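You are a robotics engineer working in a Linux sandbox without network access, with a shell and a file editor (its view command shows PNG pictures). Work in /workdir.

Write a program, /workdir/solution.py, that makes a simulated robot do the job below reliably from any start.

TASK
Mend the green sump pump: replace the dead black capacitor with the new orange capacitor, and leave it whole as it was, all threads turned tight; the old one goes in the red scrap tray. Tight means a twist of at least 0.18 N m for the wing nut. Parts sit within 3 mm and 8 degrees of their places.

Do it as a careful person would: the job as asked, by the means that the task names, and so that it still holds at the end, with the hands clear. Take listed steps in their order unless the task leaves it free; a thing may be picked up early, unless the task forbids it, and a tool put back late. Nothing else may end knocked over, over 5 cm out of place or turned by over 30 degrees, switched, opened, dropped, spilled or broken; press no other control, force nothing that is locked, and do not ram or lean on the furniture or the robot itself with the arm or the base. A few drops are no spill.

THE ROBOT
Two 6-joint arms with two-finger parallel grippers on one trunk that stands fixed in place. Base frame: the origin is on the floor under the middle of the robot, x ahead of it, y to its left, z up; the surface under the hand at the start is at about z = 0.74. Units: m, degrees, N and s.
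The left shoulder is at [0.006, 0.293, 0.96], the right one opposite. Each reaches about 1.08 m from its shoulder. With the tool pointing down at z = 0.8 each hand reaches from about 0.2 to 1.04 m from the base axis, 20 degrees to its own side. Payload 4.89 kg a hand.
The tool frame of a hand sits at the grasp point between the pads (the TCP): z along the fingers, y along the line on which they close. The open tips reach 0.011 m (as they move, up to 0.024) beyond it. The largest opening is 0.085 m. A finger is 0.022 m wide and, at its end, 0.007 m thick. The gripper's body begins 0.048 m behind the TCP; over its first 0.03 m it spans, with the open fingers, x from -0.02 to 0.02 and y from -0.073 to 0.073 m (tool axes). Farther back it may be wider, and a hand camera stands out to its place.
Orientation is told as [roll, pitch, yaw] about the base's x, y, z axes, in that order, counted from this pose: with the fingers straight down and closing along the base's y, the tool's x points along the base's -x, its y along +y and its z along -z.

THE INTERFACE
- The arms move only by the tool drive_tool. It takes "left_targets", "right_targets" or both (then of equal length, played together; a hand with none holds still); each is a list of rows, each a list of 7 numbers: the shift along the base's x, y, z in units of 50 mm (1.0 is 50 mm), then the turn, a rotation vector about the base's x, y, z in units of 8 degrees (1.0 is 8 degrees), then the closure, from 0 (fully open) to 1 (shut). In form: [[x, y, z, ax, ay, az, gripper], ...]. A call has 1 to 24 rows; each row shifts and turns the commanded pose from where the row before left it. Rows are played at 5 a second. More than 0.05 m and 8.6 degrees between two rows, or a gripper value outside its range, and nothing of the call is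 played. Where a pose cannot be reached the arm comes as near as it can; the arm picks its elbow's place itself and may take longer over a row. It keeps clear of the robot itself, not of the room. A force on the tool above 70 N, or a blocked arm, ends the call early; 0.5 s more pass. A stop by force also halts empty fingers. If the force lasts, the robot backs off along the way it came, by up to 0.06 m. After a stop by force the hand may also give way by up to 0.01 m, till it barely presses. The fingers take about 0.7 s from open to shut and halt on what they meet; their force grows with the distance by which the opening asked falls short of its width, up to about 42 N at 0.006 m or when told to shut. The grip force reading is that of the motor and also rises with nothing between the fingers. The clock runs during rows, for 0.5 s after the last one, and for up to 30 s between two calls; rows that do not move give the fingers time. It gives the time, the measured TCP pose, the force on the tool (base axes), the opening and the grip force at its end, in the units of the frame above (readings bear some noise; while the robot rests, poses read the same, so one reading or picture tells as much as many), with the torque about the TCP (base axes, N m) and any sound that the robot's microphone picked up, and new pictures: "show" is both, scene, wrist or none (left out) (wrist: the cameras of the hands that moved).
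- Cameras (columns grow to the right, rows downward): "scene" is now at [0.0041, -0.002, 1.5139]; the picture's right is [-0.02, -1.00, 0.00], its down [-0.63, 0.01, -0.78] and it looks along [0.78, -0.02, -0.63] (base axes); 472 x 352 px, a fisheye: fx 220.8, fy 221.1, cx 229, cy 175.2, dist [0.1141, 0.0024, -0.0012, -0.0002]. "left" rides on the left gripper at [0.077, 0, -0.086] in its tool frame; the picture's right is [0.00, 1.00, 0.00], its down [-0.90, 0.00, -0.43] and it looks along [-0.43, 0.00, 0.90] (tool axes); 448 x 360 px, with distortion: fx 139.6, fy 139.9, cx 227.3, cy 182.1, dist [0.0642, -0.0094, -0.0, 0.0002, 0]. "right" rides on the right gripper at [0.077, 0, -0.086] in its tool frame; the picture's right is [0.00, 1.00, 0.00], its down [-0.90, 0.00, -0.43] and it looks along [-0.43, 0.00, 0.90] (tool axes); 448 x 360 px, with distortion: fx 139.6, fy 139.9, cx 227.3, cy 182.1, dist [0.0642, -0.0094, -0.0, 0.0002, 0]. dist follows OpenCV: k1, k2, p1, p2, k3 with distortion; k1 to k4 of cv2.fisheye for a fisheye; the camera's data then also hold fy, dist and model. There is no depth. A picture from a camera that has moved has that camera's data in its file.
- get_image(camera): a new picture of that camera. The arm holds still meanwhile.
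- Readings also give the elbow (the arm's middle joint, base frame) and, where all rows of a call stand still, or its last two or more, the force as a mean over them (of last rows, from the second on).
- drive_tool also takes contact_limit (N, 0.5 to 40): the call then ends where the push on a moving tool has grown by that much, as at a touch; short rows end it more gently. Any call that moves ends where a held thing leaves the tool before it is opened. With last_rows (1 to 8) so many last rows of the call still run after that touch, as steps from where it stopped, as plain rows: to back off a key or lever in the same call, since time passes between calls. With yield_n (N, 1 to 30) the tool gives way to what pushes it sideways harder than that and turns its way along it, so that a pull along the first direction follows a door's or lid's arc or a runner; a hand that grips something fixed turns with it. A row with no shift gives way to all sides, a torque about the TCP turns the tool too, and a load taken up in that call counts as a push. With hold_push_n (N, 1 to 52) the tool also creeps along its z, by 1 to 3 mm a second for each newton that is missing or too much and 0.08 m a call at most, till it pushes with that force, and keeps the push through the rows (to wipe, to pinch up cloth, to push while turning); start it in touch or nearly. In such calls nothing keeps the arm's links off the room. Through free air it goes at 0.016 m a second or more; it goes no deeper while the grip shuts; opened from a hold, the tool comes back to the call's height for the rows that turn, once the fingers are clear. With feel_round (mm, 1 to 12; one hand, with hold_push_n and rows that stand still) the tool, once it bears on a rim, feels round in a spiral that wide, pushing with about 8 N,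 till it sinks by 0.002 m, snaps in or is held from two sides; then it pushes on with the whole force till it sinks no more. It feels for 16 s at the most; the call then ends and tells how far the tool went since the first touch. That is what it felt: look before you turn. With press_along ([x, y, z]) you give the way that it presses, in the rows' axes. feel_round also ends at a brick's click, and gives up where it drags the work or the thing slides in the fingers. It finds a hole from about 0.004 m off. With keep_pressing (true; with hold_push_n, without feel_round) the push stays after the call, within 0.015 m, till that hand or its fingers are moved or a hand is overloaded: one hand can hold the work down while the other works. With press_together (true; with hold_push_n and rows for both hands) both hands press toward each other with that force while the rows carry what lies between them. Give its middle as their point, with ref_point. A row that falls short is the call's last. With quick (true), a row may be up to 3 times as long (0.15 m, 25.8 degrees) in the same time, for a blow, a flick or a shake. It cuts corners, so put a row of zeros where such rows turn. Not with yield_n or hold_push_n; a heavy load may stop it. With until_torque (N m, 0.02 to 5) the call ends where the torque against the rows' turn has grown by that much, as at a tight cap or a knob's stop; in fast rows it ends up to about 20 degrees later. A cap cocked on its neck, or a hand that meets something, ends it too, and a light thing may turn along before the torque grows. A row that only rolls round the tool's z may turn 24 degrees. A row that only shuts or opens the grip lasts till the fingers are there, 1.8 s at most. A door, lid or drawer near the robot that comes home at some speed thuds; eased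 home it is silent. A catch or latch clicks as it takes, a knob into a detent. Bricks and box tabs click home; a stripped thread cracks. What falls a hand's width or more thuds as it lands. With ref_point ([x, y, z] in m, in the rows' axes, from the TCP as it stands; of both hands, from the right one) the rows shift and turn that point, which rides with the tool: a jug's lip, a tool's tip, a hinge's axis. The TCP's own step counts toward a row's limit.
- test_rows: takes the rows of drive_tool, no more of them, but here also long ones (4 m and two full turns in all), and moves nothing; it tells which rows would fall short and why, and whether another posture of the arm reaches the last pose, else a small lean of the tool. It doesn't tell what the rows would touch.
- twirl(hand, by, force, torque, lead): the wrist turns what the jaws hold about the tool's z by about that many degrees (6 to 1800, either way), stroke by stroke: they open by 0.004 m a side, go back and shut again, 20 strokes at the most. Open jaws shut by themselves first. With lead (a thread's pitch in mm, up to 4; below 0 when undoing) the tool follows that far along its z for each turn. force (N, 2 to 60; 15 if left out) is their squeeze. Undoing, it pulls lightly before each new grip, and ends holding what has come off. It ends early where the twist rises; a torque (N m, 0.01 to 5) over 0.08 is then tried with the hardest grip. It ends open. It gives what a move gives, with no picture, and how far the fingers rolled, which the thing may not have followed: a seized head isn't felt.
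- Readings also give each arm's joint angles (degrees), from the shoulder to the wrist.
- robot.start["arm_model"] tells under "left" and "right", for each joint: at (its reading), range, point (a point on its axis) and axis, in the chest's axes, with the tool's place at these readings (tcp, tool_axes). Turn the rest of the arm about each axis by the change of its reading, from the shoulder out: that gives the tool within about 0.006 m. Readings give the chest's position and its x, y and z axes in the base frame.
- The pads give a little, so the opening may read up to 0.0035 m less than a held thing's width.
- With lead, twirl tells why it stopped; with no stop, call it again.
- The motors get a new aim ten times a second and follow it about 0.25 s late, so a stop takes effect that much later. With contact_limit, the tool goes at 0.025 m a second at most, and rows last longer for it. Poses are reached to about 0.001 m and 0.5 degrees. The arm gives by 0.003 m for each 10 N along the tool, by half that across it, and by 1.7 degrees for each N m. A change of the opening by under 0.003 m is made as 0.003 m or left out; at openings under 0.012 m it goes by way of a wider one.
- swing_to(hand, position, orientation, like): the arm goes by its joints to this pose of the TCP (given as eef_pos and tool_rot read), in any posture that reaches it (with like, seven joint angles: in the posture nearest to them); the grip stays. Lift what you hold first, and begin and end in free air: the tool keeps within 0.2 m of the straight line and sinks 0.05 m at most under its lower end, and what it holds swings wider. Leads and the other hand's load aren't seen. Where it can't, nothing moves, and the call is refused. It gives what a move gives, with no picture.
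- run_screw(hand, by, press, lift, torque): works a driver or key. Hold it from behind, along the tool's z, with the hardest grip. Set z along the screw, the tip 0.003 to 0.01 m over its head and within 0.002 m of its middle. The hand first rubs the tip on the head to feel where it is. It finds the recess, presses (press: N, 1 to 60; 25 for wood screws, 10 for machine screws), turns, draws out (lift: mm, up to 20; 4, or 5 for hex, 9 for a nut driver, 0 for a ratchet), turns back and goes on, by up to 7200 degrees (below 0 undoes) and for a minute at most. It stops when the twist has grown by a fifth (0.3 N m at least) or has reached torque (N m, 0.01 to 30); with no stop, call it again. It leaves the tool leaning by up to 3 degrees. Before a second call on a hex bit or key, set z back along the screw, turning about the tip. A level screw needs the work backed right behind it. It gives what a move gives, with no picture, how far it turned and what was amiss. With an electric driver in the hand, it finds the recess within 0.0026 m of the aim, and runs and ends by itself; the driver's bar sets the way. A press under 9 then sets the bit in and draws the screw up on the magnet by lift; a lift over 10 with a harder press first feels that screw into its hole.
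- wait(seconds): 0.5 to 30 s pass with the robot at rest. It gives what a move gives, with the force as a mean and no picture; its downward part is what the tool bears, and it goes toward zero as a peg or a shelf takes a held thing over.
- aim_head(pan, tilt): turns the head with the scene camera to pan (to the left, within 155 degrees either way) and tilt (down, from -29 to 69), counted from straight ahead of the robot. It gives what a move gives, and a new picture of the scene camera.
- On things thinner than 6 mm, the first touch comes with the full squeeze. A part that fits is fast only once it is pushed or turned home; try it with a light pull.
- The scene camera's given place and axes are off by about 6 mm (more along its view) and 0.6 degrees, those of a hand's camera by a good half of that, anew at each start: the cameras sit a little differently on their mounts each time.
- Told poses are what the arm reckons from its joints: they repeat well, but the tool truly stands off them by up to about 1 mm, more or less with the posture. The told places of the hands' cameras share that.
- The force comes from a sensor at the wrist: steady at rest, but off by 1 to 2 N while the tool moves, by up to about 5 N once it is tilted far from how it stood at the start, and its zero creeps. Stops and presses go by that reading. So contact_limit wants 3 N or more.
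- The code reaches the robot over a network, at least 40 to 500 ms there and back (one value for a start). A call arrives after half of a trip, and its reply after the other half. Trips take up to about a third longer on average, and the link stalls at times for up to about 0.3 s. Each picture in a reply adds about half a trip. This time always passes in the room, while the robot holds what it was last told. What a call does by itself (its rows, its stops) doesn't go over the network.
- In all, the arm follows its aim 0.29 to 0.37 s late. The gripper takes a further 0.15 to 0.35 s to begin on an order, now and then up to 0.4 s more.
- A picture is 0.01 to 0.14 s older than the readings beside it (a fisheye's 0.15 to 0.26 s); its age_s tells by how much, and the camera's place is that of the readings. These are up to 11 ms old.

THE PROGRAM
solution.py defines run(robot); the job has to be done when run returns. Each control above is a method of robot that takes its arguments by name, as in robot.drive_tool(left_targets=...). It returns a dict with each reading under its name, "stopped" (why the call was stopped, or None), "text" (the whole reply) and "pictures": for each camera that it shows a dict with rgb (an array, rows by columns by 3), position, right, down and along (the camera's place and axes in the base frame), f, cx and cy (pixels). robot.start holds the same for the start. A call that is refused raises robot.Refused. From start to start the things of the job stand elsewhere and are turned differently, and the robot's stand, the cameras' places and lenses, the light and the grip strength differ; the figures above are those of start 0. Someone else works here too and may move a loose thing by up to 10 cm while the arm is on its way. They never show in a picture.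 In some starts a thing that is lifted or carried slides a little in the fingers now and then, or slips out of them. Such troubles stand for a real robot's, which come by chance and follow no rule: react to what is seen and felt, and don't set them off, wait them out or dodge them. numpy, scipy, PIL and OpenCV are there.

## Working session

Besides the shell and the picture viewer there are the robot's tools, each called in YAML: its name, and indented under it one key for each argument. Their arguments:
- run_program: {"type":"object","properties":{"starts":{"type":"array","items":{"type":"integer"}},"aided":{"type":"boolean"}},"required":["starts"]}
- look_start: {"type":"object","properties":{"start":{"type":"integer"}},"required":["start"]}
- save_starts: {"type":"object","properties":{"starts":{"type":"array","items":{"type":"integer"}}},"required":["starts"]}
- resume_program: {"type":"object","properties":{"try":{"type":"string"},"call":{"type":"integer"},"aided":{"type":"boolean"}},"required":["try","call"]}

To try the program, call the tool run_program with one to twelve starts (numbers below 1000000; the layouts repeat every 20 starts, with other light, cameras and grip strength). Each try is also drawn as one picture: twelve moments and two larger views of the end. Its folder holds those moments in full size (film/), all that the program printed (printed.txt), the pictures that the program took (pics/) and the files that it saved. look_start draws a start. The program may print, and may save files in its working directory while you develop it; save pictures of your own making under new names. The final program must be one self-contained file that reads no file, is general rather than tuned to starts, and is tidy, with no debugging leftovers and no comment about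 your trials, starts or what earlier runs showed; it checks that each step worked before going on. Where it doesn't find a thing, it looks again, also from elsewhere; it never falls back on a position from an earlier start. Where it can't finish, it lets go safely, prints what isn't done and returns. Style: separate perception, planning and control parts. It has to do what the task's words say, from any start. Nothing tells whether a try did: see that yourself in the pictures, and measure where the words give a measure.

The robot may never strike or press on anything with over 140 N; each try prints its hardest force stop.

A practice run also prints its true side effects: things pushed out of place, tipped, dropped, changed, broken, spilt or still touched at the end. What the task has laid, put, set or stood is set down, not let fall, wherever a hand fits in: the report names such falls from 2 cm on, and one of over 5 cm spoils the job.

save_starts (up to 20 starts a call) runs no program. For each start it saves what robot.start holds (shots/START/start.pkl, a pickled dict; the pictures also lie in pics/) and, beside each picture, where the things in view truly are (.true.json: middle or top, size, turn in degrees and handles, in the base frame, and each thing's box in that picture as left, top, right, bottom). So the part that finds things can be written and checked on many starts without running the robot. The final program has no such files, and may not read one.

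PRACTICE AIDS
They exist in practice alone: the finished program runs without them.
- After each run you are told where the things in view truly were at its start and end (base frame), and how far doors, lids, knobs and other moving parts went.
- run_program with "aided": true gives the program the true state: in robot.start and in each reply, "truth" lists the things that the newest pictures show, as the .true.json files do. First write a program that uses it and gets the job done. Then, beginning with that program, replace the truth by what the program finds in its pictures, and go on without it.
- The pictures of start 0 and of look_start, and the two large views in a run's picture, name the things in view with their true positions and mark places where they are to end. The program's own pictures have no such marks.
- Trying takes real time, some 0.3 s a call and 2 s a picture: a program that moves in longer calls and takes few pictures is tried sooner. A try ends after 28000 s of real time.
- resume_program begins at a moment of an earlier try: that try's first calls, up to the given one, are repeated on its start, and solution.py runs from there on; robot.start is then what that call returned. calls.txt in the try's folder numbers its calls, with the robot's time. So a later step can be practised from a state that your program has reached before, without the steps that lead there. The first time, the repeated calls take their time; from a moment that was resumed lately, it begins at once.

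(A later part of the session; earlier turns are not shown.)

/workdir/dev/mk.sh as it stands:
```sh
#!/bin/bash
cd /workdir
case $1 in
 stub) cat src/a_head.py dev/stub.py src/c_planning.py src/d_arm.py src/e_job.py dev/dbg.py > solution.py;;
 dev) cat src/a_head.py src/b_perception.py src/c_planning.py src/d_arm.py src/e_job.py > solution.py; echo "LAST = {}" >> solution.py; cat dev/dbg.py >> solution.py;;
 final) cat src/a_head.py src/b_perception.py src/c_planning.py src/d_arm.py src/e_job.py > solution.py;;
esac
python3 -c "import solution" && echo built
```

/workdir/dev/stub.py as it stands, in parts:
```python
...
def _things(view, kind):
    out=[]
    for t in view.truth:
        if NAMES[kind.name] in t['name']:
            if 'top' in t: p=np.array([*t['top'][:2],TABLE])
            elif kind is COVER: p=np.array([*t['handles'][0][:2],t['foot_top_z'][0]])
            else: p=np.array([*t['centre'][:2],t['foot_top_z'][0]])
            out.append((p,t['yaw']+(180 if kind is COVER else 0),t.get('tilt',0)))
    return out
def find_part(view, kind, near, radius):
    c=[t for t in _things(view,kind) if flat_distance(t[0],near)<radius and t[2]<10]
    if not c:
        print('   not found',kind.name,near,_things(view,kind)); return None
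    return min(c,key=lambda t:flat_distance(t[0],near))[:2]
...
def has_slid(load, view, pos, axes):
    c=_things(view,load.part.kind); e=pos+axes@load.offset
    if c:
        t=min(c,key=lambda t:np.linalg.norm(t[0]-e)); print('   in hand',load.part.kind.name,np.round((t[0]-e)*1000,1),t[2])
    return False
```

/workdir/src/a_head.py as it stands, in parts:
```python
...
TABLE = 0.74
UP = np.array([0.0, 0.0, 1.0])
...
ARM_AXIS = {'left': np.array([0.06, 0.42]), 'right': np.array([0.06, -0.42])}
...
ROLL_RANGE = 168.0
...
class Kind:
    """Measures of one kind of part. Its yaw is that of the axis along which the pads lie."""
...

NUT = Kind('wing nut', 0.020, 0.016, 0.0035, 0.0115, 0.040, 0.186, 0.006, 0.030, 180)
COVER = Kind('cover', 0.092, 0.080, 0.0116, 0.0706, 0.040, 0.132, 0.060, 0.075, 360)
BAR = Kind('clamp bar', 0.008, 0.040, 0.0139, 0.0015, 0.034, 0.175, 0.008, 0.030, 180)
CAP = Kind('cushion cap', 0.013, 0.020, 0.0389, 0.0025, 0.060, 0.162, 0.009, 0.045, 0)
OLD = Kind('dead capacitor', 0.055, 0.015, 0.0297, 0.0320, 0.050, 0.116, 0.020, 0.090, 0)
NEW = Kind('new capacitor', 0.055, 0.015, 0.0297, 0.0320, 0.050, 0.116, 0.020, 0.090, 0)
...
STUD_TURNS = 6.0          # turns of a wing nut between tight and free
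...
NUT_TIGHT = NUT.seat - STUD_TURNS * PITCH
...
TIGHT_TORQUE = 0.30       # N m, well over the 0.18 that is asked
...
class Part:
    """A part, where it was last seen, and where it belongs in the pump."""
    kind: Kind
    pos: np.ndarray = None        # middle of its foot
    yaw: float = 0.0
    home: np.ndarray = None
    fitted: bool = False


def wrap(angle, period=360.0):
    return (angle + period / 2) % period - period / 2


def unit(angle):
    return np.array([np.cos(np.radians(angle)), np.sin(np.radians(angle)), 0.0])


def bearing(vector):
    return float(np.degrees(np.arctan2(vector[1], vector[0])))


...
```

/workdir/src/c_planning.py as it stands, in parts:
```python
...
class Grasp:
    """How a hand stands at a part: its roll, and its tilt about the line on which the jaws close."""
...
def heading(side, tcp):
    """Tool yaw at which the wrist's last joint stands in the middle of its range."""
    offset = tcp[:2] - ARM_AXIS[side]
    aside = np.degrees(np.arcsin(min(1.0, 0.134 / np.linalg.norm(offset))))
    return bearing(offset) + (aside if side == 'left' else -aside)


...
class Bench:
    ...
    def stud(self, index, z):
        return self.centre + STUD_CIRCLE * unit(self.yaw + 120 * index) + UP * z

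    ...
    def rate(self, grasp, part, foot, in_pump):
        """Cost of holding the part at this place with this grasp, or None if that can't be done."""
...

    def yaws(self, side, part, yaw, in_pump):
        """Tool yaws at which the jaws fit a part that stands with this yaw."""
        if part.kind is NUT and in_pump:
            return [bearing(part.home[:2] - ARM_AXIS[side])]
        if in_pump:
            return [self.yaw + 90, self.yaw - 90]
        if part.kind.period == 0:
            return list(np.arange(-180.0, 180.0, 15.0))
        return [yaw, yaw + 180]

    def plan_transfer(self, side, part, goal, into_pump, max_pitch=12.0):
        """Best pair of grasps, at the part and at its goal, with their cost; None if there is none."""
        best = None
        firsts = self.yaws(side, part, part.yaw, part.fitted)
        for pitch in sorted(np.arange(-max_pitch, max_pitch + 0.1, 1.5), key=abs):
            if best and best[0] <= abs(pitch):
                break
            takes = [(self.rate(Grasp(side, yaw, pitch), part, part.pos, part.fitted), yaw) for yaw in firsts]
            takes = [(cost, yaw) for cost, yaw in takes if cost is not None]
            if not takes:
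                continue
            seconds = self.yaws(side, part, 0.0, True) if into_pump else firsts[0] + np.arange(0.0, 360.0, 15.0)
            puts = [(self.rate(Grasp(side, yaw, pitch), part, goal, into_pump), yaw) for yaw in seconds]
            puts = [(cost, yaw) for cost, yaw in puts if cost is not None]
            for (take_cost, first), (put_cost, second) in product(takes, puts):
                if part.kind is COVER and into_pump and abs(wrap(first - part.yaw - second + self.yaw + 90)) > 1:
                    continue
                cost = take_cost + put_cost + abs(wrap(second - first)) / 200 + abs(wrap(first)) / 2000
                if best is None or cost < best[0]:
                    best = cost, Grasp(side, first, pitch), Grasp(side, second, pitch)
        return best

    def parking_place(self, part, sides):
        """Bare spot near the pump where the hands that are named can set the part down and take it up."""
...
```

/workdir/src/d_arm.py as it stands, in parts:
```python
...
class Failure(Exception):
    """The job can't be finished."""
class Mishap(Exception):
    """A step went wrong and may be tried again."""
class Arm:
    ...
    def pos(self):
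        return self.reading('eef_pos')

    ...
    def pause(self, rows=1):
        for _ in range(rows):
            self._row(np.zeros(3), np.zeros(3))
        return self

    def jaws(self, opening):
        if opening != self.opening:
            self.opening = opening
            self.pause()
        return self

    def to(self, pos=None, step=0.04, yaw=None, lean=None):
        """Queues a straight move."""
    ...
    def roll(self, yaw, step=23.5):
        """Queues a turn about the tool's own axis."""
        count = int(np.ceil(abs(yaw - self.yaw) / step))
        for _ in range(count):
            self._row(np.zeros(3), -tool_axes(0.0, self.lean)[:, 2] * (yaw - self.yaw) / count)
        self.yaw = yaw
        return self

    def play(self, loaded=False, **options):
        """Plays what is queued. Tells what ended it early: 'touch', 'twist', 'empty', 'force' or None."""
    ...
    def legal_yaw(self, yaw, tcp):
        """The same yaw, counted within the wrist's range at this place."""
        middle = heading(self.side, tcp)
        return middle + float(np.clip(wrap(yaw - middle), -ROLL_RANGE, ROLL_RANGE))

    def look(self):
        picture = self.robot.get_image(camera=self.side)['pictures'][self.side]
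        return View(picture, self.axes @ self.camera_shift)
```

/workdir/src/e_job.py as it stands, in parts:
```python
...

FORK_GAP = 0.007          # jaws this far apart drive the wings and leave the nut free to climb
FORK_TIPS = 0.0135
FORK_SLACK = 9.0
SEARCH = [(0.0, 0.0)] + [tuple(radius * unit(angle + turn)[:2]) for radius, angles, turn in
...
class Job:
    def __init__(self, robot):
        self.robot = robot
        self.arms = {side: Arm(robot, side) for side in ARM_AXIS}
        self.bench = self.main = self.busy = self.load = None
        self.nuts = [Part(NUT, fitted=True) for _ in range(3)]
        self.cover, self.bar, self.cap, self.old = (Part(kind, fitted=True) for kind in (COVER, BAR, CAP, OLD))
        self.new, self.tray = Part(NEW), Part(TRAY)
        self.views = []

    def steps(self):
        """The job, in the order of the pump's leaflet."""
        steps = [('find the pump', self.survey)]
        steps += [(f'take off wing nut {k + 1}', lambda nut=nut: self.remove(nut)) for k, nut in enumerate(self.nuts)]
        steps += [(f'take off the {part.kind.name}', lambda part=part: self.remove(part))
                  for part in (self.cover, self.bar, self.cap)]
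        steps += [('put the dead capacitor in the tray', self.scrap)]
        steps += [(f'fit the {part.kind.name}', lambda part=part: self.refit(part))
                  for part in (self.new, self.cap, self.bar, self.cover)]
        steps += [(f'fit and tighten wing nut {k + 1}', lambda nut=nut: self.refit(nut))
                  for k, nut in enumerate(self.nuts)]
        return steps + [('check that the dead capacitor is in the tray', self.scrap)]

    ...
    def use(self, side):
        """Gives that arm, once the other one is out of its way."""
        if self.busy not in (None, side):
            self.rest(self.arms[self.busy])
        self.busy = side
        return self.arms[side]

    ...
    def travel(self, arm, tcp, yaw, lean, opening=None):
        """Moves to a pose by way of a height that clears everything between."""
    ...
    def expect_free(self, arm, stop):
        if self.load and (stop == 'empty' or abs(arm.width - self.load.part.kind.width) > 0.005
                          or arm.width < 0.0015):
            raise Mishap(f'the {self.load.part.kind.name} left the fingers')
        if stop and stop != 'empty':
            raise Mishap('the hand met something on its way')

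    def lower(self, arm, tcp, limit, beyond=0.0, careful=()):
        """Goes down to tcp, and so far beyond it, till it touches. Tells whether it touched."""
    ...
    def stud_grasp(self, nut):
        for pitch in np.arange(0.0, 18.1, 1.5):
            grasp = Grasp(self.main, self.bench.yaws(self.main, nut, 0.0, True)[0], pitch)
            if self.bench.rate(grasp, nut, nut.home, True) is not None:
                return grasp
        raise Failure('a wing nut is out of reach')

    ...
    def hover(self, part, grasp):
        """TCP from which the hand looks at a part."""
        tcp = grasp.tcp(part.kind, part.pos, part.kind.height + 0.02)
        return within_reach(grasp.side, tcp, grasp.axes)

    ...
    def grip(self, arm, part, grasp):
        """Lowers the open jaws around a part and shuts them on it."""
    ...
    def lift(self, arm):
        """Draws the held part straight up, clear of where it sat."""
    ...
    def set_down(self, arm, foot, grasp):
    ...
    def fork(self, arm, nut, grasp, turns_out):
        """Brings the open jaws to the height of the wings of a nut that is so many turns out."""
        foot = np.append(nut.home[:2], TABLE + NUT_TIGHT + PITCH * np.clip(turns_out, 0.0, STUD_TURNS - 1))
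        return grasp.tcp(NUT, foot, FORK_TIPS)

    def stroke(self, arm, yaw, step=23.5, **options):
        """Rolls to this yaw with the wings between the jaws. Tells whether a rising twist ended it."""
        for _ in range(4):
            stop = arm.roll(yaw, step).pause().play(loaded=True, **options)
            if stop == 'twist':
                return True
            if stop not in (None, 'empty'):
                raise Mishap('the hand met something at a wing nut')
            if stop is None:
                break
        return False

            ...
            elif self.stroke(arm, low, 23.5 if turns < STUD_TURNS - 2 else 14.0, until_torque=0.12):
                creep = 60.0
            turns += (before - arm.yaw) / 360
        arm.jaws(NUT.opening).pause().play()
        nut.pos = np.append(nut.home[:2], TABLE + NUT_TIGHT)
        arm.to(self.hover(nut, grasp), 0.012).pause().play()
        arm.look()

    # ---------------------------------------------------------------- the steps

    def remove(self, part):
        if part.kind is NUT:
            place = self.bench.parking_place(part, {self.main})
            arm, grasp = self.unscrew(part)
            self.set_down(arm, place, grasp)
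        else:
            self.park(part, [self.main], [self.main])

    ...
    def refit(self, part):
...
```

run_program:
  starts: [0,1,2,3,4,5,6,7,8,9,10,11]
  aided: true

```text
start 0: the program ran to its end; ended at 199 s after 107 calls; force stops 0; side effects: none; picture: runs/017_start0/film.png
truly, at the start (base frame, m): new orange capacitor middle [0.747, -0.329, 0.767], turned -178.0 degrees; sump pump cover middle [0.857, -0.13, 0.918], turned -90.0 degrees; wing nut middle [0.913, -0.13, 0.93], turned -90.0 degrees; wing nut middle [0.811, -0.071, 0.93], turned -90.0 degrees; wing nut middle [0.811, -0.189, 0.93], turned -90.0 degrees; red scrap tray top [0.743, 0.103, 0.744], turned -55.0 degrees
truly, at the end (base frame, m): new orange capacitor middle [0.555, -0.209, 0.767], turned -176.0 degrees; sump pump cover middle [0.857, -0.13, 0.918], turned -90.0 degrees; wing nut middle [0.913, -0.13, 0.93], turned -90.0 degrees; wing nut middle [0.811, -0.071, 0.93], turned -90.0 degrees; red scrap tray top [0.743, 0.103, 0.744], turned -55.0 degrees; green sump pump middle [0.853, -0.142, 0.836], turned -90.0 degrees; red scrap tray middle [0.743, 0.103, 0.755], turned -55.0 degrees
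0 moved0 lift([0, 1, 0], 0) up([-1, 0, -3], 0) carry([0, 1, -3], 0)
1 moved0 lift([-1, 1, 0], 0) up([-1, 1, 0], 0) carry([-1, 1, 0], 0)
2 moved0 lift([0, 1, 0], 0) up([0, 1, 0], 0) carry([0, 1, 0], 0)
3 moved0 lift([0, 1, 0], 0) up([0, 1, 0], 0) carry([-1, 0, 0], 0)
4 moved0 lift- up([0, 1, 0], 0) carry([0, 1, 0], 0)
5 moved0 lift([1, 1, 0], 0) up([1, 1, 0], 0) carry([0, 1, -1], 0)
tray [0.743 0.103 0.74 ] [([0.743, 0.103, 0.744], -55.0, None), ([0.743, 0.103, 0.755], -55.0, 0)]
calls 107 t 198.8 cpu 0.7

start 1: the program ran to its end; ended at 190 s after 109 calls; force stops 0; side effects: none; picture: runs/017_start1/film.png
truly, at the start (base frame, m): new orange capacitor middle [0.726, -0.151, 0.767], turned 35.0 degrees; sump pump cover middle [0.807, 0.02, 0.918], turned -90.0 degrees; wing nut middle [0.863, 0.02, 0.93], turned -90.0 degrees; wing nut middle [0.761, 0.079, 0.93], turned -90.0 degrees; wing nut middle [0.761, -0.039, 0.93], turned -90.0 degrees; red scrap tray top [0.795, 0.273, 0.744], turned -68.0 degrees
truly, at the end (base frame, m): new orange capacitor middle [0.515, -0.08, 0.767], turned 34.0 degrees; sump pump cover middle [0.807, 0.02, 0.918], turned -90.0 degrees; wing nut middle [0.863, 0.02, 0.93], turned -90.0 degrees; wing nut middle [0.761, 0.079, 0.93], turned -90.0 degrees; wing nut middle [0.761, -0.039, 0.93], turned -90.0 degrees; red scrap tray top [0.795, 0.273, 0.744], turned -68.0 degrees; green sump pump middle [0.803, 0.008, 0.836], turned -90.0 degrees
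0 moved0 lift([-1, 0, 1], 0) up- carry([0, 0, 1], 0)
1 moved0 lift([0, -1, 0], 0) up([0, -1, 0], 0) carry([0, -1, 0], 0)
2 moved0 lift([0, -1, 0], 0) up- carry-
3 moved0 lift([0, -1, 0], 0) up([1, 0, 0], 0) carry-
4 moved0 lift- up([0, -1, 0], 0) carry([-1, 0, 0], 0)
5 moved0 lift- up- carry([1, 0, 0], 0)
tray [0.795 0.273 0.74 ] [([0.795, 0.273, 0.744], -68.0, None)]
calls 109 t 189.6 cpu 0.6

start 2: the program ran to its end; ended at 195 s after 106 calls; force stops 0; side effects: none; picture: runs/017_start2/film.png
truly, at the start (base frame, m): new orange capacitor middle [0.813, 0.031, 0.767], turned 0.0 degrees; sump pump cover middle [0.707, 0.02, 0.918], turned -90.0 degrees; wing nut middle [0.763, 0.02, 0.93], turned -90.0 degrees; wing nut middle [0.661, 0.079, 0.93], turned -90.0 degrees; wing nut middle [0.661, -0.039, 0.93], turned -90.0 degrees; red scrap tray top [0.638, 0.235, 0.744], turned -75.0 degrees; casing tube middle [0.705, 0.43, 0.809], turned -90.0 degrees; red scrap tray middle [0.638, 0.235, 0.755], turned -75.0 degrees
truly, at the end (base frame, m): new orange capacitor middle [0.415, 0.12, 0.767], turned 1.0 degrees; sump pump cover middle [0.707, 0.02, 0.918], turned -90.0 degrees; wing nut middle [0.661, 0.079, 0.93], turned -90.0 degrees; red scrap tray top [0.638, 0.235, 0.744], turned -75.0 degrees; red scrap tray middle [0.638, 0.235, 0.755], turned -75.0 degrees; green sump pump middle [0.704, 0.008, 0.836], turned -90.0 degrees; casing tube middle [0.705, 0.43, 0.809], turned -90.0 degrees
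0 moved0 lift([1, 0, 0], 0) up([1, 0, 0], 0) carry-
1 moved0 lift([0, -1, 0], 0) up- carry-
2 moved0 lift([-1, 0, 0], 0) up- carry-
3 moved0 lift- up- carry-
4 moved0 lift- up([-1, 0, 0], 0) carry([-1, 0, -1], 0)
5 moved0 lift([-1, 0, 0], 0) up- carry-
tray [0.638 0.235 0.74 ] [([0.638, 0.235, 0.744], -75.0, None), ([0.638, 0.235, 0.755], -75.0, 0)]
calls 106 t 195.2 cpu 1.4

start 3: the program ran to its end; ended at 212 s after 108 calls; force stops 0; side effects: none; picture: runs/017_start3/film.png
truly, at the start (base frame, m): new orange capacitor middle [0.782, 0.01, 0.767], turned 137.0 degrees; sump pump cover middle [0.657, -0.08, 0.918], turned -90.0 degrees; wing nut middle [0.713, -0.08, 0.93], turned -90.0 degrees; wing nut middle [0.611, -0.021, 0.93], turned -90.0 degrees; wing nut middle [0.611, -0.139, 0.93], turned -90.0 degrees; red scrap tray top [0.513, 0.118, 0.744], turned -59.0 degrees; casing tube middle [0.655, 0.33, 0.809], turned -90.0 degrees
truly, at the end (base frame, m): new orange capacitor middle [0.346, -0.02, 0.767], turned 137.0 degrees; sump pump cover middle [0.657, -0.08, 0.918], turned -90.0 degrees; wing nut middle [0.611, -0.021, 0.93], turned -90.0 degrees; red scrap tray top [0.513, 0.118, 0.744], turned -59.0 degrees; red scrap tray middle [0.513, 0.118, 0.755], turned -59.0 degrees; green sump pump middle [0.653, -0.092, 0.836], turned -90.0 degrees
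0 moved0 lift- up- carry([0, 0, -1], 0)
1 moved0 lift- up- carry([0, 1, -1], 0)
2 moved0 lift- up([0, 1, 0], 0) carry-
3 moved0 lift([0, 1, 0], 0) up- carry([0, 1, 0], 0)
4 moved0 lift([-1, 0, 0], 0) up([-1, 0, 0], 0) carry-
5 moved0 lift- up([1, 1, 0], 0) carry([1, 0, 0], 0)
tray [0.513 0.118 0.74 ] [([0.513, 0.118, 0.744], -59.0, None), ([0.513, 0.118, 0.755], -59.0, 0)]
calls 108 t 211.1 cpu 0.6

start 4: the program ran to its end; ended at 214 s after 105 calls; force stops 0; side effects: none; picture: runs/017_start4/film.png
truly, at the start (base frame, m): new orange capacitor middle [0.647, -0.112, 0.767], turned -179.0 degrees; sump pump cover middle [0.757, -0.03, 0.918], turned -90.0 degrees; wing nut middle [0.813, -0.03, 0.93], turned -90.0 degrees; wing nut middle [0.711, 0.029, 0.93], turned -90.0 degrees; wing nut middle [0.711, -0.089, 0.93], turned -90.0 degrees; red scrap tray top [0.664, 0.167, 0.744], turned -106.0 degrees
truly, at the end (base frame, m): new orange capacitor middle [0.465, -0.131, 0.767], turned -179.0 degrees; sump pump cover middle [0.757, -0.03, 0.918], turned -90.0 degrees; wing nut middle [0.813, -0.03, 0.93], turned -90.0 degrees; wing nut middle [0.711, 0.029, 0.93], turned -90.0 degrees; wing nut middle [0.711, -0.089, 0.93], turned -90.0 degrees; red scrap tray top [0.664, 0.167, 0.744], turned -106.0 degrees; green sump pump middle [0.753, -0.042, 0.836], turned -90.0 degrees; red scrap tray middle [0.664, 0.167, 0.755], turned -106.0 degrees
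0 moved0 lift- up- carry([-1, 0, -1], 0)
1 moved0 lift- up- carry-
2 moved0 lift- up([1, -1, 0], 0) carry([1, 0, 0], 0)
3 moved0 lift- up([-1, 0, 0], 0) carry([-1, 0, 1], 0)
4 moved0 lift- up- carry-
5 moved0 lift([1, 1, 1], 0) up([0, 0, 1], 0) carry([1, 0, 1], 0)
tray [0.664 0.167 0.74 ] [([0.664, 0.167, 0.744], -106.0, None), ([0.664, 0.167, 0.755], -106.0, 0)]
calls 105 t 213.7 cpu 1.2

start 5: the program ran to its end; ended at 219 s after 110 calls; force stops 0; side effects: none; picture: runs/017_start5/film.png
truly, at the start (base frame, m): new orange capacitor middle [0.728, -0.149, 0.767], turned 16.0 degrees; sump pump cover middle [0.607, 0.02, 0.918], turned -90.0 degrees; wing nut middle [0.663, 0.02, 0.93], turned -90.0 degrees; wing nut middle [0.561, 0.079, 0.93], turned -90.0 degrees; wing nut middle [0.561, -0.039, 0.93], turned -90.0 degrees; red scrap tray top [0.689, 0.204, 0.744], turned -125.0 degrees
truly, at the end (base frame, m): new orange capacitor middle [0.344, -0.12, 0.767], turned 11.0 degrees; sump pump cover middle [0.607, 0.02, 0.918], turned -90.0 degrees; wing nut middle [0.663, 0.02, 0.93], turned -90.0 degrees; wing nut middle [0.561, 0.079, 0.93], turned -90.0 degrees; wing nut middle [0.561, -0.039, 0.93], turned -90.0 degrees; red scrap tray top [0.689, 0.204, 0.744], turned -125.0 degrees; green sump pump middle [0.603, 0.008, 0.836], turned -90.0 degrees
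0 moved0 lift([0, 0, -8], 0) up([0, 0, -13], 1) carry([1, 1, -13], 1)
1 moved0 lift- up([0, 1, -2], 0) carry([0, 0, -2], 0)
2 moved0 lift([1, 1, 0], 0) up- carry-
3 moved0 lift([0, 1, 0], 0) up- carry([1, 0, 0], 0)
4 moved0 lift([-1, 0, 0], 0) up([-1, 1, 0], 0) carry-
5 moved0 lift([-1, 0, 1], 0) up- carry-
tray [0.689 0.204 0.74 ] [([0.689, 0.204, 0.744], -125.0, None)]
calls 110 t 218.5 cpu 0.6

start 6: the program ran to its end; ended at 185 s after 106 calls; force stops 0; side effects: none; picture: runs/017_start6/film.png
truly, at the start (base frame, m): new orange capacitor middle [0.809, 0.051, 0.767], turned -111.0 degrees; sump pump cover middle [0.657, 0.02, 0.918], turned -90.0 degrees; wing nut middle [0.713, 0.02, 0.93], turned -90.0 degrees; wing nut middle [0.611, 0.079, 0.93], turned -90.0 degrees; wing nut middle [0.611, -0.039, 0.93], turned -90.0 degrees; red scrap tray top [0.598, 0.235, 0.744], turned -77.0 degrees; casing tube middle [0.655, 0.43, 0.809], turned -90.0 degrees
truly, at the end (base frame, m): new orange capacitor middle [0.365, 0.12, 0.767], turned -111.0 degrees; sump pump cover middle [0.657, 0.02, 0.918], turned -90.0 degrees; wing nut middle [0.611, 0.079, 0.93], turned -90.0 degrees; red scrap tray top [0.598, 0.235, 0.744], turned -77.0 degrees; red scrap tray middle [0.598, 0.235, 0.755], turned -77.0 degrees; green sump pump middle [0.654, 0.008, 0.836], turned -90.0 degrees; casing tube middle [0.655, 0.43, 0.809], turned -90.0 degrees
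0 moved0 lift- up- carry-
1 moved0 lift- up- carry([0, 1, 0], 0)
2 moved0 lift- up- carry-
3 moved0 lift- up- carry-
4 moved0 lift- up([0, -1, 1], 0) carry-
5 moved0 lift- up([0, 0, 1], 0) carry-
tray [0.598 0.235 0.74 ] [([0.598, 0.235, 0.744], -77.0, None), ([0.598, 0.235, 0.755], -77.0, 0)]
calls 106 t 184.6 cpu 0.6

start 7: the program ran to its end; ended at 210 s after 106 calls; force stops 0; side effects: none; picture: runs/017_start7/film.png
truly, at the start (base frame, m): new orange capacitor middle [0.884, -0.227, 0.767], turned 110.0 degrees; sump pump cover middle [0.807, -0.08, 0.918], turned -90.0 degrees; wing nut middle [0.863, -0.08, 0.93], turned -90.0 degrees; wing nut middle [0.761, -0.139, 0.93], turned -90.0 degrees; red scrap tray top [0.752, 0.126, 0.744], turned -125.0 degrees
truly, at the end (base frame, m): new orange capacitor middle [0.505, -0.16, 0.767], turned 110.0 degrees; sump pump cover middle [0.807, -0.08, 0.918], turned -90.0 degrees; wing nut middle [0.761, -0.139, 0.93], turned -90.0 degrees; red scrap tray top [0.752, 0.126, 0.744], turned -125.0 degrees; green sump pump middle [0.803, -0.092, 0.836], turned -90.0 degrees; red scrap tray middle [0.752, 0.126, 0.755], turned -125.0 degrees
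0 moved0 lift- up- carry-
1 moved0 lift([1, -1, -1], 0) up([0, -1, 0], 0) carry([1, -1, 0], 0)
2 moved0 lift([0, 0, -1], 0) up([0, -1, 0], 0) carry-
3 moved0 lift- up- carry-
4 moved0 lift([-1, 0, 0], 0) up- carry-
5 moved0 lift- up- carry-
tray [0.752 0.126 0.74 ] [([0.752, 0.126, 0.744], -125.0, None), ([0.752, 0.126, 0.755], -125.0, 0)]
calls 106 t 209.6 cpu 0.6

start 8: the program ran to its end; ended at 192 s after 107 calls; force stops 0; side effects: none; picture: runs/017_start8/film.png
truly, at the start (base frame, m): new orange capacitor middle [0.618, -0.145, 0.767], turned 6.0 degrees; sump pump cover middle [0.757, -0.03, 0.918], turned -90.0 degrees; wing nut middle [0.711, 0.029, 0.93], turned -90.0 degrees; wing nut middle [0.711, -0.089, 0.93], turned -90.0 degrees; red scrap tray top [0.627, 0.201, 0.744], turned -95.0 degrees; red scrap tray middle [0.627, 0.201, 0.755], turned -95.0 degrees
truly, at the end (base frame, m): new orange capacitor middle [0.466, -0.13, 0.767], turned 7.0 degrees; sump pump cover middle [0.757, -0.03, 0.918], turned -90.0 degrees; wing nut middle [0.711, 0.029, 0.93], turned -90.0 degrees; wing nut middle [0.711, -0.089, 0.93], turned -90.0 degrees; red scrap tray top [0.627, 0.201, 0.744], turned -95.0 degrees; green sump pump middle [0.753, -0.042, 0.836], turned -90.0 degrees; red scrap tray middle [0.627, 0.201, 0.755], turned -95.0 degrees
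0 moved0 lift([1, 1, 0], 0) up- carry([1, 0, 0], 0)
1 moved0 lift([0, 1, 0], 0) up([0, 1, 0], 0) carry([0, 1, 0], 0)
2 moved0 lift([0, 1, -1], 0) up([0, 1, 0], 0) carry([0, 1, 0], 0)
3 moved0 lift([0, 1, 0], 0) up([-1, 1, 0], 0) carry-
4 moved0 lift- up- carry([1, 0, 0], 0)
5 moved0 lift([0, 0, -1], 0) up- carry-
tray [0.627 0.201 0.74 ] [([0.627, 0.201, 0.744], -95.0, None), ([0.627, 0.201, 0.755], -95.0, 0)]
calls 107 t 191.8 cpu 0.6

start 9: the program ran to its end; ended at 216 s after 109 calls; force stops 0; side effects: none; picture: runs/017_start9/film.png
truly, at the start (base frame, m): new orange capacitor middle [0.595, -0.087, 0.767], turned 150.0 degrees; sump pump cover middle [0.757, 0.02, 0.918], turned -90.0 degrees; wing nut middle [0.813, 0.02, 0.93], turned -90.0 degrees; wing nut middle [0.711, 0.079, 0.93], turned -90.0 degrees; wing nut middle [0.711, -0.039, 0.93], turned -90.0 degrees; red scrap tray top [0.808, 0.201, 0.744], turned -85.0 degrees; casing tube middle [0.755, 0.43, 0.809], turned -90.0 degrees
truly, at the end (base frame, m): new orange capacitor middle [0.465, -0.08, 0.767], turned 146.0 degrees; sump pump cover middle [0.757, 0.02, 0.918], turned -90.0 degrees; wing nut middle [0.813, 0.02, 0.93], turned -90.0 degrees; wing nut middle [0.711, 0.079, 0.93], turned -90.0 degrees; wing nut middle [0.711, -0.039, 0.93], turned -90.0 degrees; red scrap tray top [0.808, 0.201, 0.744], turned -85.0 degrees; green sump pump middle [0.754, 0.008, 0.836], turned -90.0 degrees
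0 moved0 lift([0, 1, -1], 0) up([-1, 0, 0], 0) carry([0, 1, -1], 0)
1 moved0 lift- up([0, 1, 0], 0) carry([0, 0, -1], 0)
2 moved0 lift- up([0, 0, -12], 2) carry([0, 1, -13], 2)
3 moved0 lift- up- carry([1, 1, 0], 0)
4 moved0 lift- up([0, 1, 0], 0) carry([0, 0, 1], 0)
5 moved0 lift([-1, 1, -1], 0) up([0, 1, 0], 0) carry-
tray [0.808 0.201 0.74 ] [([0.808, 0.201, 0.744], -85.0, None)]
calls 109 t 215.4 cpu 0.6

start 10: the program ran to its end; ended at 220 s after 106 calls; force stops 0; side effects: none; picture: runs/017_start10/film.png
truly, at the start (base frame, m): new orange capacitor middle [0.832, -0.022, 0.767], turned 156.0 degrees; sump pump cover middle [0.657, -0.03, 0.918], turned -90.0 degrees; wing nut middle [0.611, 0.029, 0.93], turned -90.0 degrees; wing nut middle [0.611, -0.089, 0.93], turned -90.0 degrees; red scrap tray top [0.686, 0.174, 0.744], turned -66.0 degrees
truly, at the end (base frame, m): new orange capacitor middle [0.365, -0.129, 0.767], turned 156.0 degrees; sump pump cover middle [0.657, -0.03, 0.918], turned -90.0 degrees; wing nut middle [0.611, 0.029, 0.93], turned -90.0 degrees; wing nut middle [0.611, -0.089, 0.93], turned -90.0 degrees; red scrap tray top [0.686, 0.174, 0.744], turned -66.0 degrees; green sump pump middle [0.653, -0.042, 0.836], turned -90.0 degrees
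0 moved0 lift([0, 1, 0], 0) up([-1, 0, 0], 0) carry([0, 1, 0], 0)
1 moved0 lift([-1, 0, -1], 0) up- carry-
2 moved0 lift- up([-1, 0, 0], 0) carry([0, 0, -1], 0)
3 moved0 lift- up([-1, 0, 0], 0) carry-
4 moved0 lift- up([-1, 0, 0], 0) carry-
5 moved0 lift- up([-1, 0, 0], 0) carry-
tray [0.686 0.174 0.74 ] [([0.686, 0.174, 0.744], -66.0, None)]
calls 106 t 219.6 cpu 0.6

start 11: the program ran to its end; ended at 224 s after 107 calls; force stops 0; side effects: none; picture: runs/017_start11/film.png
truly, at the start (base frame, m): new orange capacitor middle [0.739, -0.133, 0.767], turned -141.0 degrees; sump pump cover middle [0.657, 0.02, 0.918], turned -90.0 degrees; wing nut middle [0.713, 0.02, 0.93], turned -90.0 degrees; wing nut middle [0.611, 0.079, 0.93], turned -90.0 degrees; wing nut middle [0.611, -0.039, 0.93], turned -90.0 degrees; red scrap tray top [0.733, 0.256, 0.744], turned -119.0 degrees; green sump pump middle [0.654, 0.008, 0.836], turned -90.0 degrees
truly, at the end (base frame, m): new orange capacitor middle [0.395, -0.12, 0.767], turned -144.0 degrees; sump pump cover middle [0.657, 0.02, 0.918], turned -90.0 degrees; wing nut middle [0.713, 0.02, 0.93], turned -90.0 degrees; wing nut middle [0.611, 0.079, 0.93], turned -90.0 degrees; wing nut middle [0.611, -0.039, 0.93], turned -90.0 degrees; red scrap tray top [0.733, 0.256, 0.744], turned -119.0 degrees; green sump pump middle [0.654, 0.008, 0.836], turned -90.0 degrees
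0 moved0 lift([0, 0, -1], 0) up- carry([0, 0, 1], 0)
1 moved0 lift- up- carry-
2 moved0 lift([0, 1, 1], 0) up([1, 0, 0], 0) carry-
3 moved0 lift([1, 0, 0], 0) up([1, -1, 1], 0) carry([1, 0, 0], 0)
4 moved0 lift- up- carry([0, 0, 1], 0)
5 moved0 lift- up- carry([1, 0, 1], 0)
tray [0.733 0.256 0.74 ] [([0.733, 0.256, 0.744], -119.0, None)]
calls 107 t 223.3 cpu 0.6
```

```bash
cd /workdir; python3 dev/show.py 017_start5 5 30 orange | cut -c1-220;  python3 dev/show.py 017_start9 44 56 orange | cut -c1-220
```

```text
  5 survey/look                        | capacitor [0.728, -0.149, 0.767] 16.0 0
  6 take/use/rest/travel               l t14 p[359.4 310.1 1169.6] r[0.0 0.0 0.0] F[0.5 0.3 -0.1] T[-0.04 0.07 0.00] w85.3 g0 | capacitor [0.728, -0.149, 0.767] 16.0 0
  7 take/measure/travel                r t21 p[728.7 -149.9 838.6] r[0.1 -0.1 179.4] F[0.2 0.6 0.8] T[-0.07 0.04 0.03] w50.5 g0 | capacitor [0.728, -0.149, 0.767] 16.0 0
  8 take/measure/travel                r t22 p[728.6 -150.0 838.6] r[0.1 -0.1 179.4] F[0.2 0.6 0.7] T[-0.07 0.04 0.03] w50.5 g0 | capacitor [0.728, -0.149, 0.767] 16.0 0
  9 take/measure/look                  | capacitor [0.728, -0.149, 0.767] 16.0 0
 10 take/measure                       r t26 p[728.7 -149.9 838.8] r[-0.1 -0.1 0.0] F[0.1 0.0 0.4] T[0.01 0.02 0.01] w50.5 g0 | capacitor [0.728, -0.149, 0.767] 16.0 0
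 11 take/measure/look                  | capacitor [0.728, -0.149, 0.767] 16.0 0
 12 take/grip                          r t27 p[727.7 -148.9 838.7] r[-0.1 -0.1 0.0] F[0.4 0.0 0.3] T[0.00 0.07 0.01] w50.5 g0 | capacitor [0.728, -0.149, 0.767] 16.0 0
 13 take/grip/lower                    r t31 p[728.1 -148.9 795.7] r[-0.1 -0.1 0.0] F[0.2 0.0 1.0] T[-0.01 0.03 0.02] w50.5 g0 | capacitor [0.728, -0.149, 0.767] 16.0 0
 14 take/grip                          r t33 p[728.1 -148.9 795.9] r[-0.1 -0.1 0.0] F[0.2 0.1 1.3] T[-0.01 0.04 0.02] w29.6 g36 | capacitor [0.728, -0.149, 0.767] 16.0 0
 15 take/grip/look                     | capacitor [0.728, -0.149, 0.767] 16.0 0
 16 take/lift                          r t36 p[727.8 -149.0 826.0] r[-0.1 -0.1 0.0] F[0.3 -0.1 -0.6] T[-0.07 0.05 0.00] w29.9 g0 | capacitor [0.728, -0.149, 0.79] 11.0 0
 17                                    r t38 p[727.6 -149.1 1000.2] r[-0.1 -0.1 0.0] F[0.4 0.4 -0.7] T[-0.05 0.05 0.00] w29.3 g36 | capacitor [0.728, -0.149, 0.959] 11.0 1
 18 carry/travel                       r t43 p[445.0 -119.7 878.3] r[-0.1 -0.1 0.0] F[-0.1 0.1 0.1] T[-0.01 0.00 0.01] w29.3 g36 | capacitor [0.446, -0.119, 0.836] 11.0 1
 19 carry/travel                       r t45 p[445.3 -119.7 825.7] r[-0.1 -0.1 0.0] F[0.4 -0.1 -0.3] T[0.02 0.06 0.04] w29.3 g36 | capacitor [0.446, -0.119, 0.784] 11.0 1
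 20 set_down/carry/travel              r t47 p[445.4 -119.8 826.4] r[-0.1 -0.1 0.0] F[0.2 0.3 -0.4] T[-0.03 0.04 0.02] w29.3 g36 | capacitor [0.446, -0.119, 0.785] 11.0 1
 21 set_down/look                      | capacitor [0.446, -0.119, 0.784] 11.0 1
 22 set_down/lower                     r t50 p[445.5 -119.5 809.5] r[-0.1 -0.2 0.0] F[0.0 0.1 1.1] T[0.03 -0.06 0.03] w29.3 g35 STOP r 7 (right hand): touch | capacitor [0.446, -0.119, 0.768] 11.0 1
 23 set_down/release                   r t52 p[445.4 -119.5 809.5] r[-0.1 -0.1 0.0] F[-0.2 -0.3 0.4] T[0.04 -0.03 0.03] w50.5 g0 | capacitor [0.446, -0.119, 0.767] 11.0 0
 24 set_down/release                   r t54 p[445.0 -120.3 852.8] r[-0.1 -0.1 0.0] F[-0.1 0.0 -0.8] T[0.00 -0.02 -0.02] w50.5 g0 | capacitor [0.446, -0.119, 0.767] 11.0 0
 25 set_down/look                      | capacitor [0.446, -0.119, 0.767] 11.0 0
 26 take/measure/travel                r t58 p[445.6 -119.4 839.1] r[0.1 0.1 180.0] F[0.2 -0.1 0.3] T[0.00 0.04 0.02] w50.5 g0 | capacitor [0.446, -0.119, 0.767] 11.0 0
 27 take/measure/look                  | capacitor [0.446, -0.119, 0.767] 11.0 0
 28 take/measure                       r t61 p[445.6 -119.3 838.6] r[-0.1 0.2 -0.1] F[0.3 0.2 -0.2] T[-0.03 0.05 0.02] w50.5 g0 | capacitor [0.446, -0.119, 0.767] 11.0 0
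 29 take/measure/look                  | capacitor [0.446, -0.119, 0.767] 11.0 0
 30 take/grip                          r t63 p[445.6 -119.3 838.7] r[-0.1 0.2 0.0] F[0.0 0.2 -0.1] T[-0.03 0.02 0.02] w50.5 g0 | capacitor [0.446, -0.119, 0.767] 11.0 0
 44 take/measure                       r t94 p[465.2 -80.6 838.8] r[-0.2 -0.1 0.1] F[-0.2 -0.3 0.2] T[0.05 -0.02 0.00] w50.3 g0 | capacitor [0.465, -0.08, 0.767] 149.0 0
 45 take/measure/look                  | capacitor [0.465, -0.08, 0.767] 149.0 0
 46 take/grip                          r t96 p[465.2 -80.6 838.8] r[-0.2 -0.1 0.2] F[-0.2 -0.2 0.2] T[0.02 -0.02 0.01] w50.3 g0 | capacitor [0.465, -0.08, 0.767] 149.0 0
 47 take/grip/lower                    r t99 p[465.2 -80.0 795.4] r[-0.2 0.0 0.2] F[0.1 0.0 0.5] T[-0.01 0.02 0.02] w50.3 g0 | capacitor [0.465, -0.08, 0.767] 149.0 0
 48 take/grip                          r t101 p[465.3 -80.0 795.6] r[-0.2 0.0 0.2] F[-0.2 -0.2 1.1] T[0.04 -0.02 0.03] w29.6 g45 | capacitor [0.465, -0.08, 0.768] 149.0 0
 49 take/grip/look                     | capacitor [0.465, -0.08, 0.768] 149.0 0
 50 take/lift                          r t104 p[465.2 -80.0 826.0] r[-0.2 -0.1 0.2] F[-0.1 -0.1 -0.7] T[0.03 -0.01 0.01] w29.6 g0 | capacitor [0.465, -0.08, 0.798] 149.0 0
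 51                                    r t106 p[465.6 -80.3 1000.2] r[-0.1 0.2 0.2] F[0.1 -0.1 -1.1] T[0.01 0.03 -0.02] w29.6 g45 | capacitor [0.465, -0.08, 0.96] 146.0 2
 52 carry/travel                       r t109 p[565.4 -79.9 826.0] r[-0.1 0.1 0.2] F[0.1 -0.3 -0.3] T[0.05 0.05 -0.01] w29.6 g45 | capacitor [0.565, -0.079, 0.785] 146.0 2
 53 set_down/carry/travel              r t111 p[565.4 -79.9 825.7] r[-0.1 0.1 0.2] F[-0.1 -0.2 -0.5] T[0.03 0.00 0.00] w29.6 g45 | capacitor [0.565, -0.079, 0.785] 146.0 2
 54 set_down/look                      | capacitor [0.565, -0.079, 0.785] 146.0 2
 55 set_down/lower                     r t114 p[565.6 -79.8 808.4] r[-0.1 0.1 0.2] F[0.0 -0.1 0.9] T[0.04 -0.05 0.02] w29.6 g45 STOP r 8 (right hand): touch | capacitor [0.565, -0.079, 0.768] 146.0 2
 56 set_down/release                   r t116 p[565.6 -79.9 808.3] r[-0.1 0.1 0.2] F[-0.2 -0.5 0.2] T[0.07 -0.01 0.01] w50.3 g0 | capacitor [0.564, -0.078, 0.767] 146.0 0
```

```bash
cd /workdir; python3 - <<'EOF'
s=open('src/a_head.py').read()
s=s.replace("NUT = Kind('wing nut', 0.020, 0.016, 0.0035, 0.0115, 0.040,","NUT = Kind('wing nut', 0.020, 0.016, 0.0316, 0.0020, 0.048,")
s=s.replace("0.0116, 0.0706, 0.040","0.0116, 0.0605, 0.040")
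s=s.replace("0.0139, 0.0015,","0.0139, 0.0012,").replace("0.0389, 0.0025,","0.0389, 0.0015,")
s=s.replace("0.0297, 0.0320,","0.0297, 0.0260,")
s=s.replace("    fitted: bool = False\n","    fitted: bool = False\n    turns: float = 0.0            # of a wing nut, counted from tight\n")
open('src/a_head.py','w').write(s)

s=open('src/c_planning.py').read()
s=s.replace("""            return [bearing(part.home[:2] - ARM_AXIS[side])]
""","""            return [bearing(part.home - self.centre) + turn + flip for turn in (0, -20, 20) for flip in (0, 180)]
""")
s=s.replace("def yaws(self, side, part, yaw, in_pump):","def yaws(self, part, in_pump):").replace('fit a part that stands with this yaw."""','fit the part, in the pump or as it stands on the table."""')
s=s.replace("return [yaw, yaw + 180]","return [part.yaw, part.yaw + 180]")
s=s.replace("self.yaws(side, part, part.yaw, part.fitted)","self.yaws(part, part.fitted)").replace("self.yaws(side, part, 0.0, True)","self.yaws(part, True)")
open('src/c_planning.py','w').write(s)

s=open('src/e_job.py').read()
s=s.replace("FORK_GAP = 0.007 ","FORK_GAP = 0.008 ").replace("FORK_SLACK = 9.0","FORK_SLACK = 12.0\nFORK_OPEN = 0.040")
s=s.replace("""            grasp = Grasp(self.main, self.bench.yaws(self.main, nut, 0.0, True)[0], pitch)
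            if self.bench.rate(grasp, nut, nut.home, True) is not None:
                return grasp
""","""            for yaw in sorted(self.bench.yaws(nut, True), key=lambda yaw: abs(wrap(yaw - heading(self.main, nut.home)))):
                grasp = Grasp(self.main, yaw, pitch)
                if self.bench.rate(grasp, nut, nut.home, True) is not None:
                    return grasp
""")
a=s.index("    def stroke("); b=s.index("    # ---------------------------------------------------------------- the steps")
s=s[:a]+'''    def stroke(self, arm, yaw, step=23.5, torque=None):
        """Rolls to this yaw with the wings between the jaws. Tells whether a rising twist ended it."""
        options = {'until_torque': torque} if torque else {}
        for _ in range(4):
            stop = arm.jaws(FORK_GAP).roll(yaw, step).pause().play(loaded=True, contact_limit=12.0, **options)
            if stop == 'twist':
                return True
            if stop is None:
                break
            if stop != 'empty':
                raise Mishap('the hand met something at a wing nut')
        return False

    def wind_back(self, arm, tcp, yaw, lean, opening=FORK_OPEN):
        """Opens the jaws and rolls them round the standing nut."""
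        self.expect_free(arm, arm.jaws(opening).roll(yaw).to(tcp, lean=lean).play())

    def unscrew(self, nut):
        """Turns a wing nut off its thread, and lifts it off the stud."""
        arm, grasp = self.use(self.main), self.stud_grasp(nut)
        middle = heading(arm.side, nut.home)
        low, high = middle - ROLL_RANGE, middle + ROLL_RANGE
        wings = nut.yaw + 90
        self.travel(arm, self.hover(nut, grasp), low + (wings - low) % 180, grasp.lean, FORK_OPEN)
        arm.look()
        if self.lower(arm, self.fork(arm, nut, grasp, nut.turns), 5.0):
            raise Mishap('the fingers met something above a wing nut')
        wings = arm.yaw
        if nut.turns == 0:
            self.stroke(arm, arm.yaw + 35, 7.0)
        for extra in range(6):
            to_go = max(0.0, (STUD_TURNS - 0.3 + extra / 2 - nut.turns) * 360)
            to_go += (grasp.yaw + 90 - wings - to_go) % 180
            while to_go > 1:
                if wings > high - FORK_SLACK - 1:
                    wings -= 360
                    self.wind_back(arm, self.fork(arm, nut, grasp, nut.turns + 0.5), low, grasp.lean)
                end = max(low, min(high, wings + to_go + FORK_SLACK))
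                if self.stroke(arm, end, torque=0.25):
                    raise Mishap('a wing nut jams')
                turned, wings = end - FORK_SLACK - wings, end - FORK_SLACK
                to_go -= turned
                nut.turns += turned / 360
            yaw = arm.legal_yaw(grasp.yaw, nut.home)
            self.wind_back(arm, arm.aim, yaw, grasp.lean, NUT.opening)
            nut.pos = nut.home
            self.grip(arm, nut, grasp)
            stop = arm.to(arm.aim + UP * 0.009, 0.002).play(contact_limit=7.0)
            if stop != 'touch':
                self.expect_free(arm, stop)
                self.lift(arm)
                return arm, grasp
            self.load = None
            wings = low + (wings - low) % 180
            arm.jaws(NUT.opening).to(self.fork(arm, nut, grasp, nut.turns), 0.01).roll(wings).play()
        raise Failure('a wing nut does not come off')

    def tighten(self, arm, nut, grasp):
        """Runs a nut that sits on its stud down the thread, and turns it till the twist is high enough."""
        middle = heading(arm.side, nut.home)
        low, high = middle - ROLL_RANGE, middle + ROLL_RANGE
        arm.to(self.fork(arm, nut, grasp, STUD_TURNS), 0.01).roll(high - (high - arm.yaw - 90) % 180).pause().play()
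        zero = arm.twist
        turns, creep = 0.0, 0.0
        while arm.twist - zero < TIGHT_TORQUE:
            if turns > STUD_TURNS + 4:
                raise Mishap('a wing nut turns without drawing tight')
            if arm.yaw < low + 1:
                back = 180.0 if creep > 0 else 2 * ROLL_RANGE
                self.wind_back(arm, self.fork(arm, nut, grasp, STUD_TURNS - 0.5 - turns), arm.yaw + back, grasp.lean)
                turns += (-back % 180) / 360
            before = arm.yaw
            if creep > 0 or arm.twist - zero > 0.1:
                self.stroke(arm, max(low, before - 5), 2.5)
                creep -= 5
            elif self.stroke(arm, low, 23.5 if turns < STUD_TURNS - 2 else 14.0, 0.12):
                creep = 60.0
            turns += (before - arm.yaw) / 360
        print('tight after', round(turns, 2), round(arm.twist - zero, 2))
        arm.jaws(FORK_OPEN).pause().play()
        nut.pos = np.append(nut.home[:2], TABLE + NUT_TIGHT)
        arm.to(self.hover(nut, grasp), 0.012).pause().play()
        arm.look()

'''+s[b:]
s=s.replace("""            self.load = None
            arm.jaws(0.02).pause().play()
""","""            self.load = None
            arm.jaws(NUT.opening).pause().play()
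""")
s=s.replace("""    def remove(self, part):
        if part.kind is NUT:""","""    def recover(self, part):
        arm = self.arms[self.busy]
        if self.load and abs(arm.width - part.kind.width) < 0.005:
            place = self.bench.parking_place(part, {self.main})
            part.fitted = False
            arm.to(arm.aim + UP * 0.02, 0.01).play()
            self.set_down(arm, place, Grasp(arm.side, arm.yaw, arm.lean @ unit(arm.yaw)[:2]))
            return
        self.load = None
        arm.jaws(part.kind.opening).to(arm.aim + UP * 0.03, 0.01).pause(3).play()
        seen = find_part(arm.look(), part.kind, arm.pos, 0.07)
        if seen is None:
            raise Failure('lost')
        part.pos, part.yaw = seen
        part.fitted = part.pos[2] > TABLE + 0.1
        print('   found again', part.pos, part.fitted)

    def persist(self, step, part):
        for _ in range(5):
            try:
                return step(part)
            except Mishap as mishap:
                print(f'{mishap}; trying again', self.arms[self.busy].reply['t'])
                self.recover(part)
        raise Failure('too many mishaps')

    def remove(self, part):
        if not part.fitted:
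            return
        if part.kind is NUT:""")
s=s.replace("lambda nut=nut: self.remove(nut)","lambda nut=nut: self.persist(self.remove, nut)").replace("lambda part=part: self.remove(part)","lambda part=part: self.persist(self.remove, part)")
s=s.replace("lambda nut=nut: self.refit(nut)","lambda nut=nut: self.persist(self.refit, nut)").replace("lambda part=part: self.refit(part)","lambda part=part: self.persist(self.refit, part)")
open('src/e_job.py','w').write(s)

s=open('dev/stub.py').read()
s=s.replace("t['yaw']+(180 if kind is COVER else 0)","t['yaw']+(180 if kind is COVER else 90 if kind is NUT else 0)")
s=s.replace("""np.round((t[0]-e)*1000,1),t[2])
    return False""","""np.round((t[0]-e)*1000,1),t[2]) if np.abs(t[0]-e).max()>0.002 or t[2]>2 else 0
        return np.abs(t[0]-e).max()>0.0025 or t[2]>4
    return False""")
open('dev/stub.py','w').write(s)
EOF
dev/mk.sh stub
```

```text
built
```

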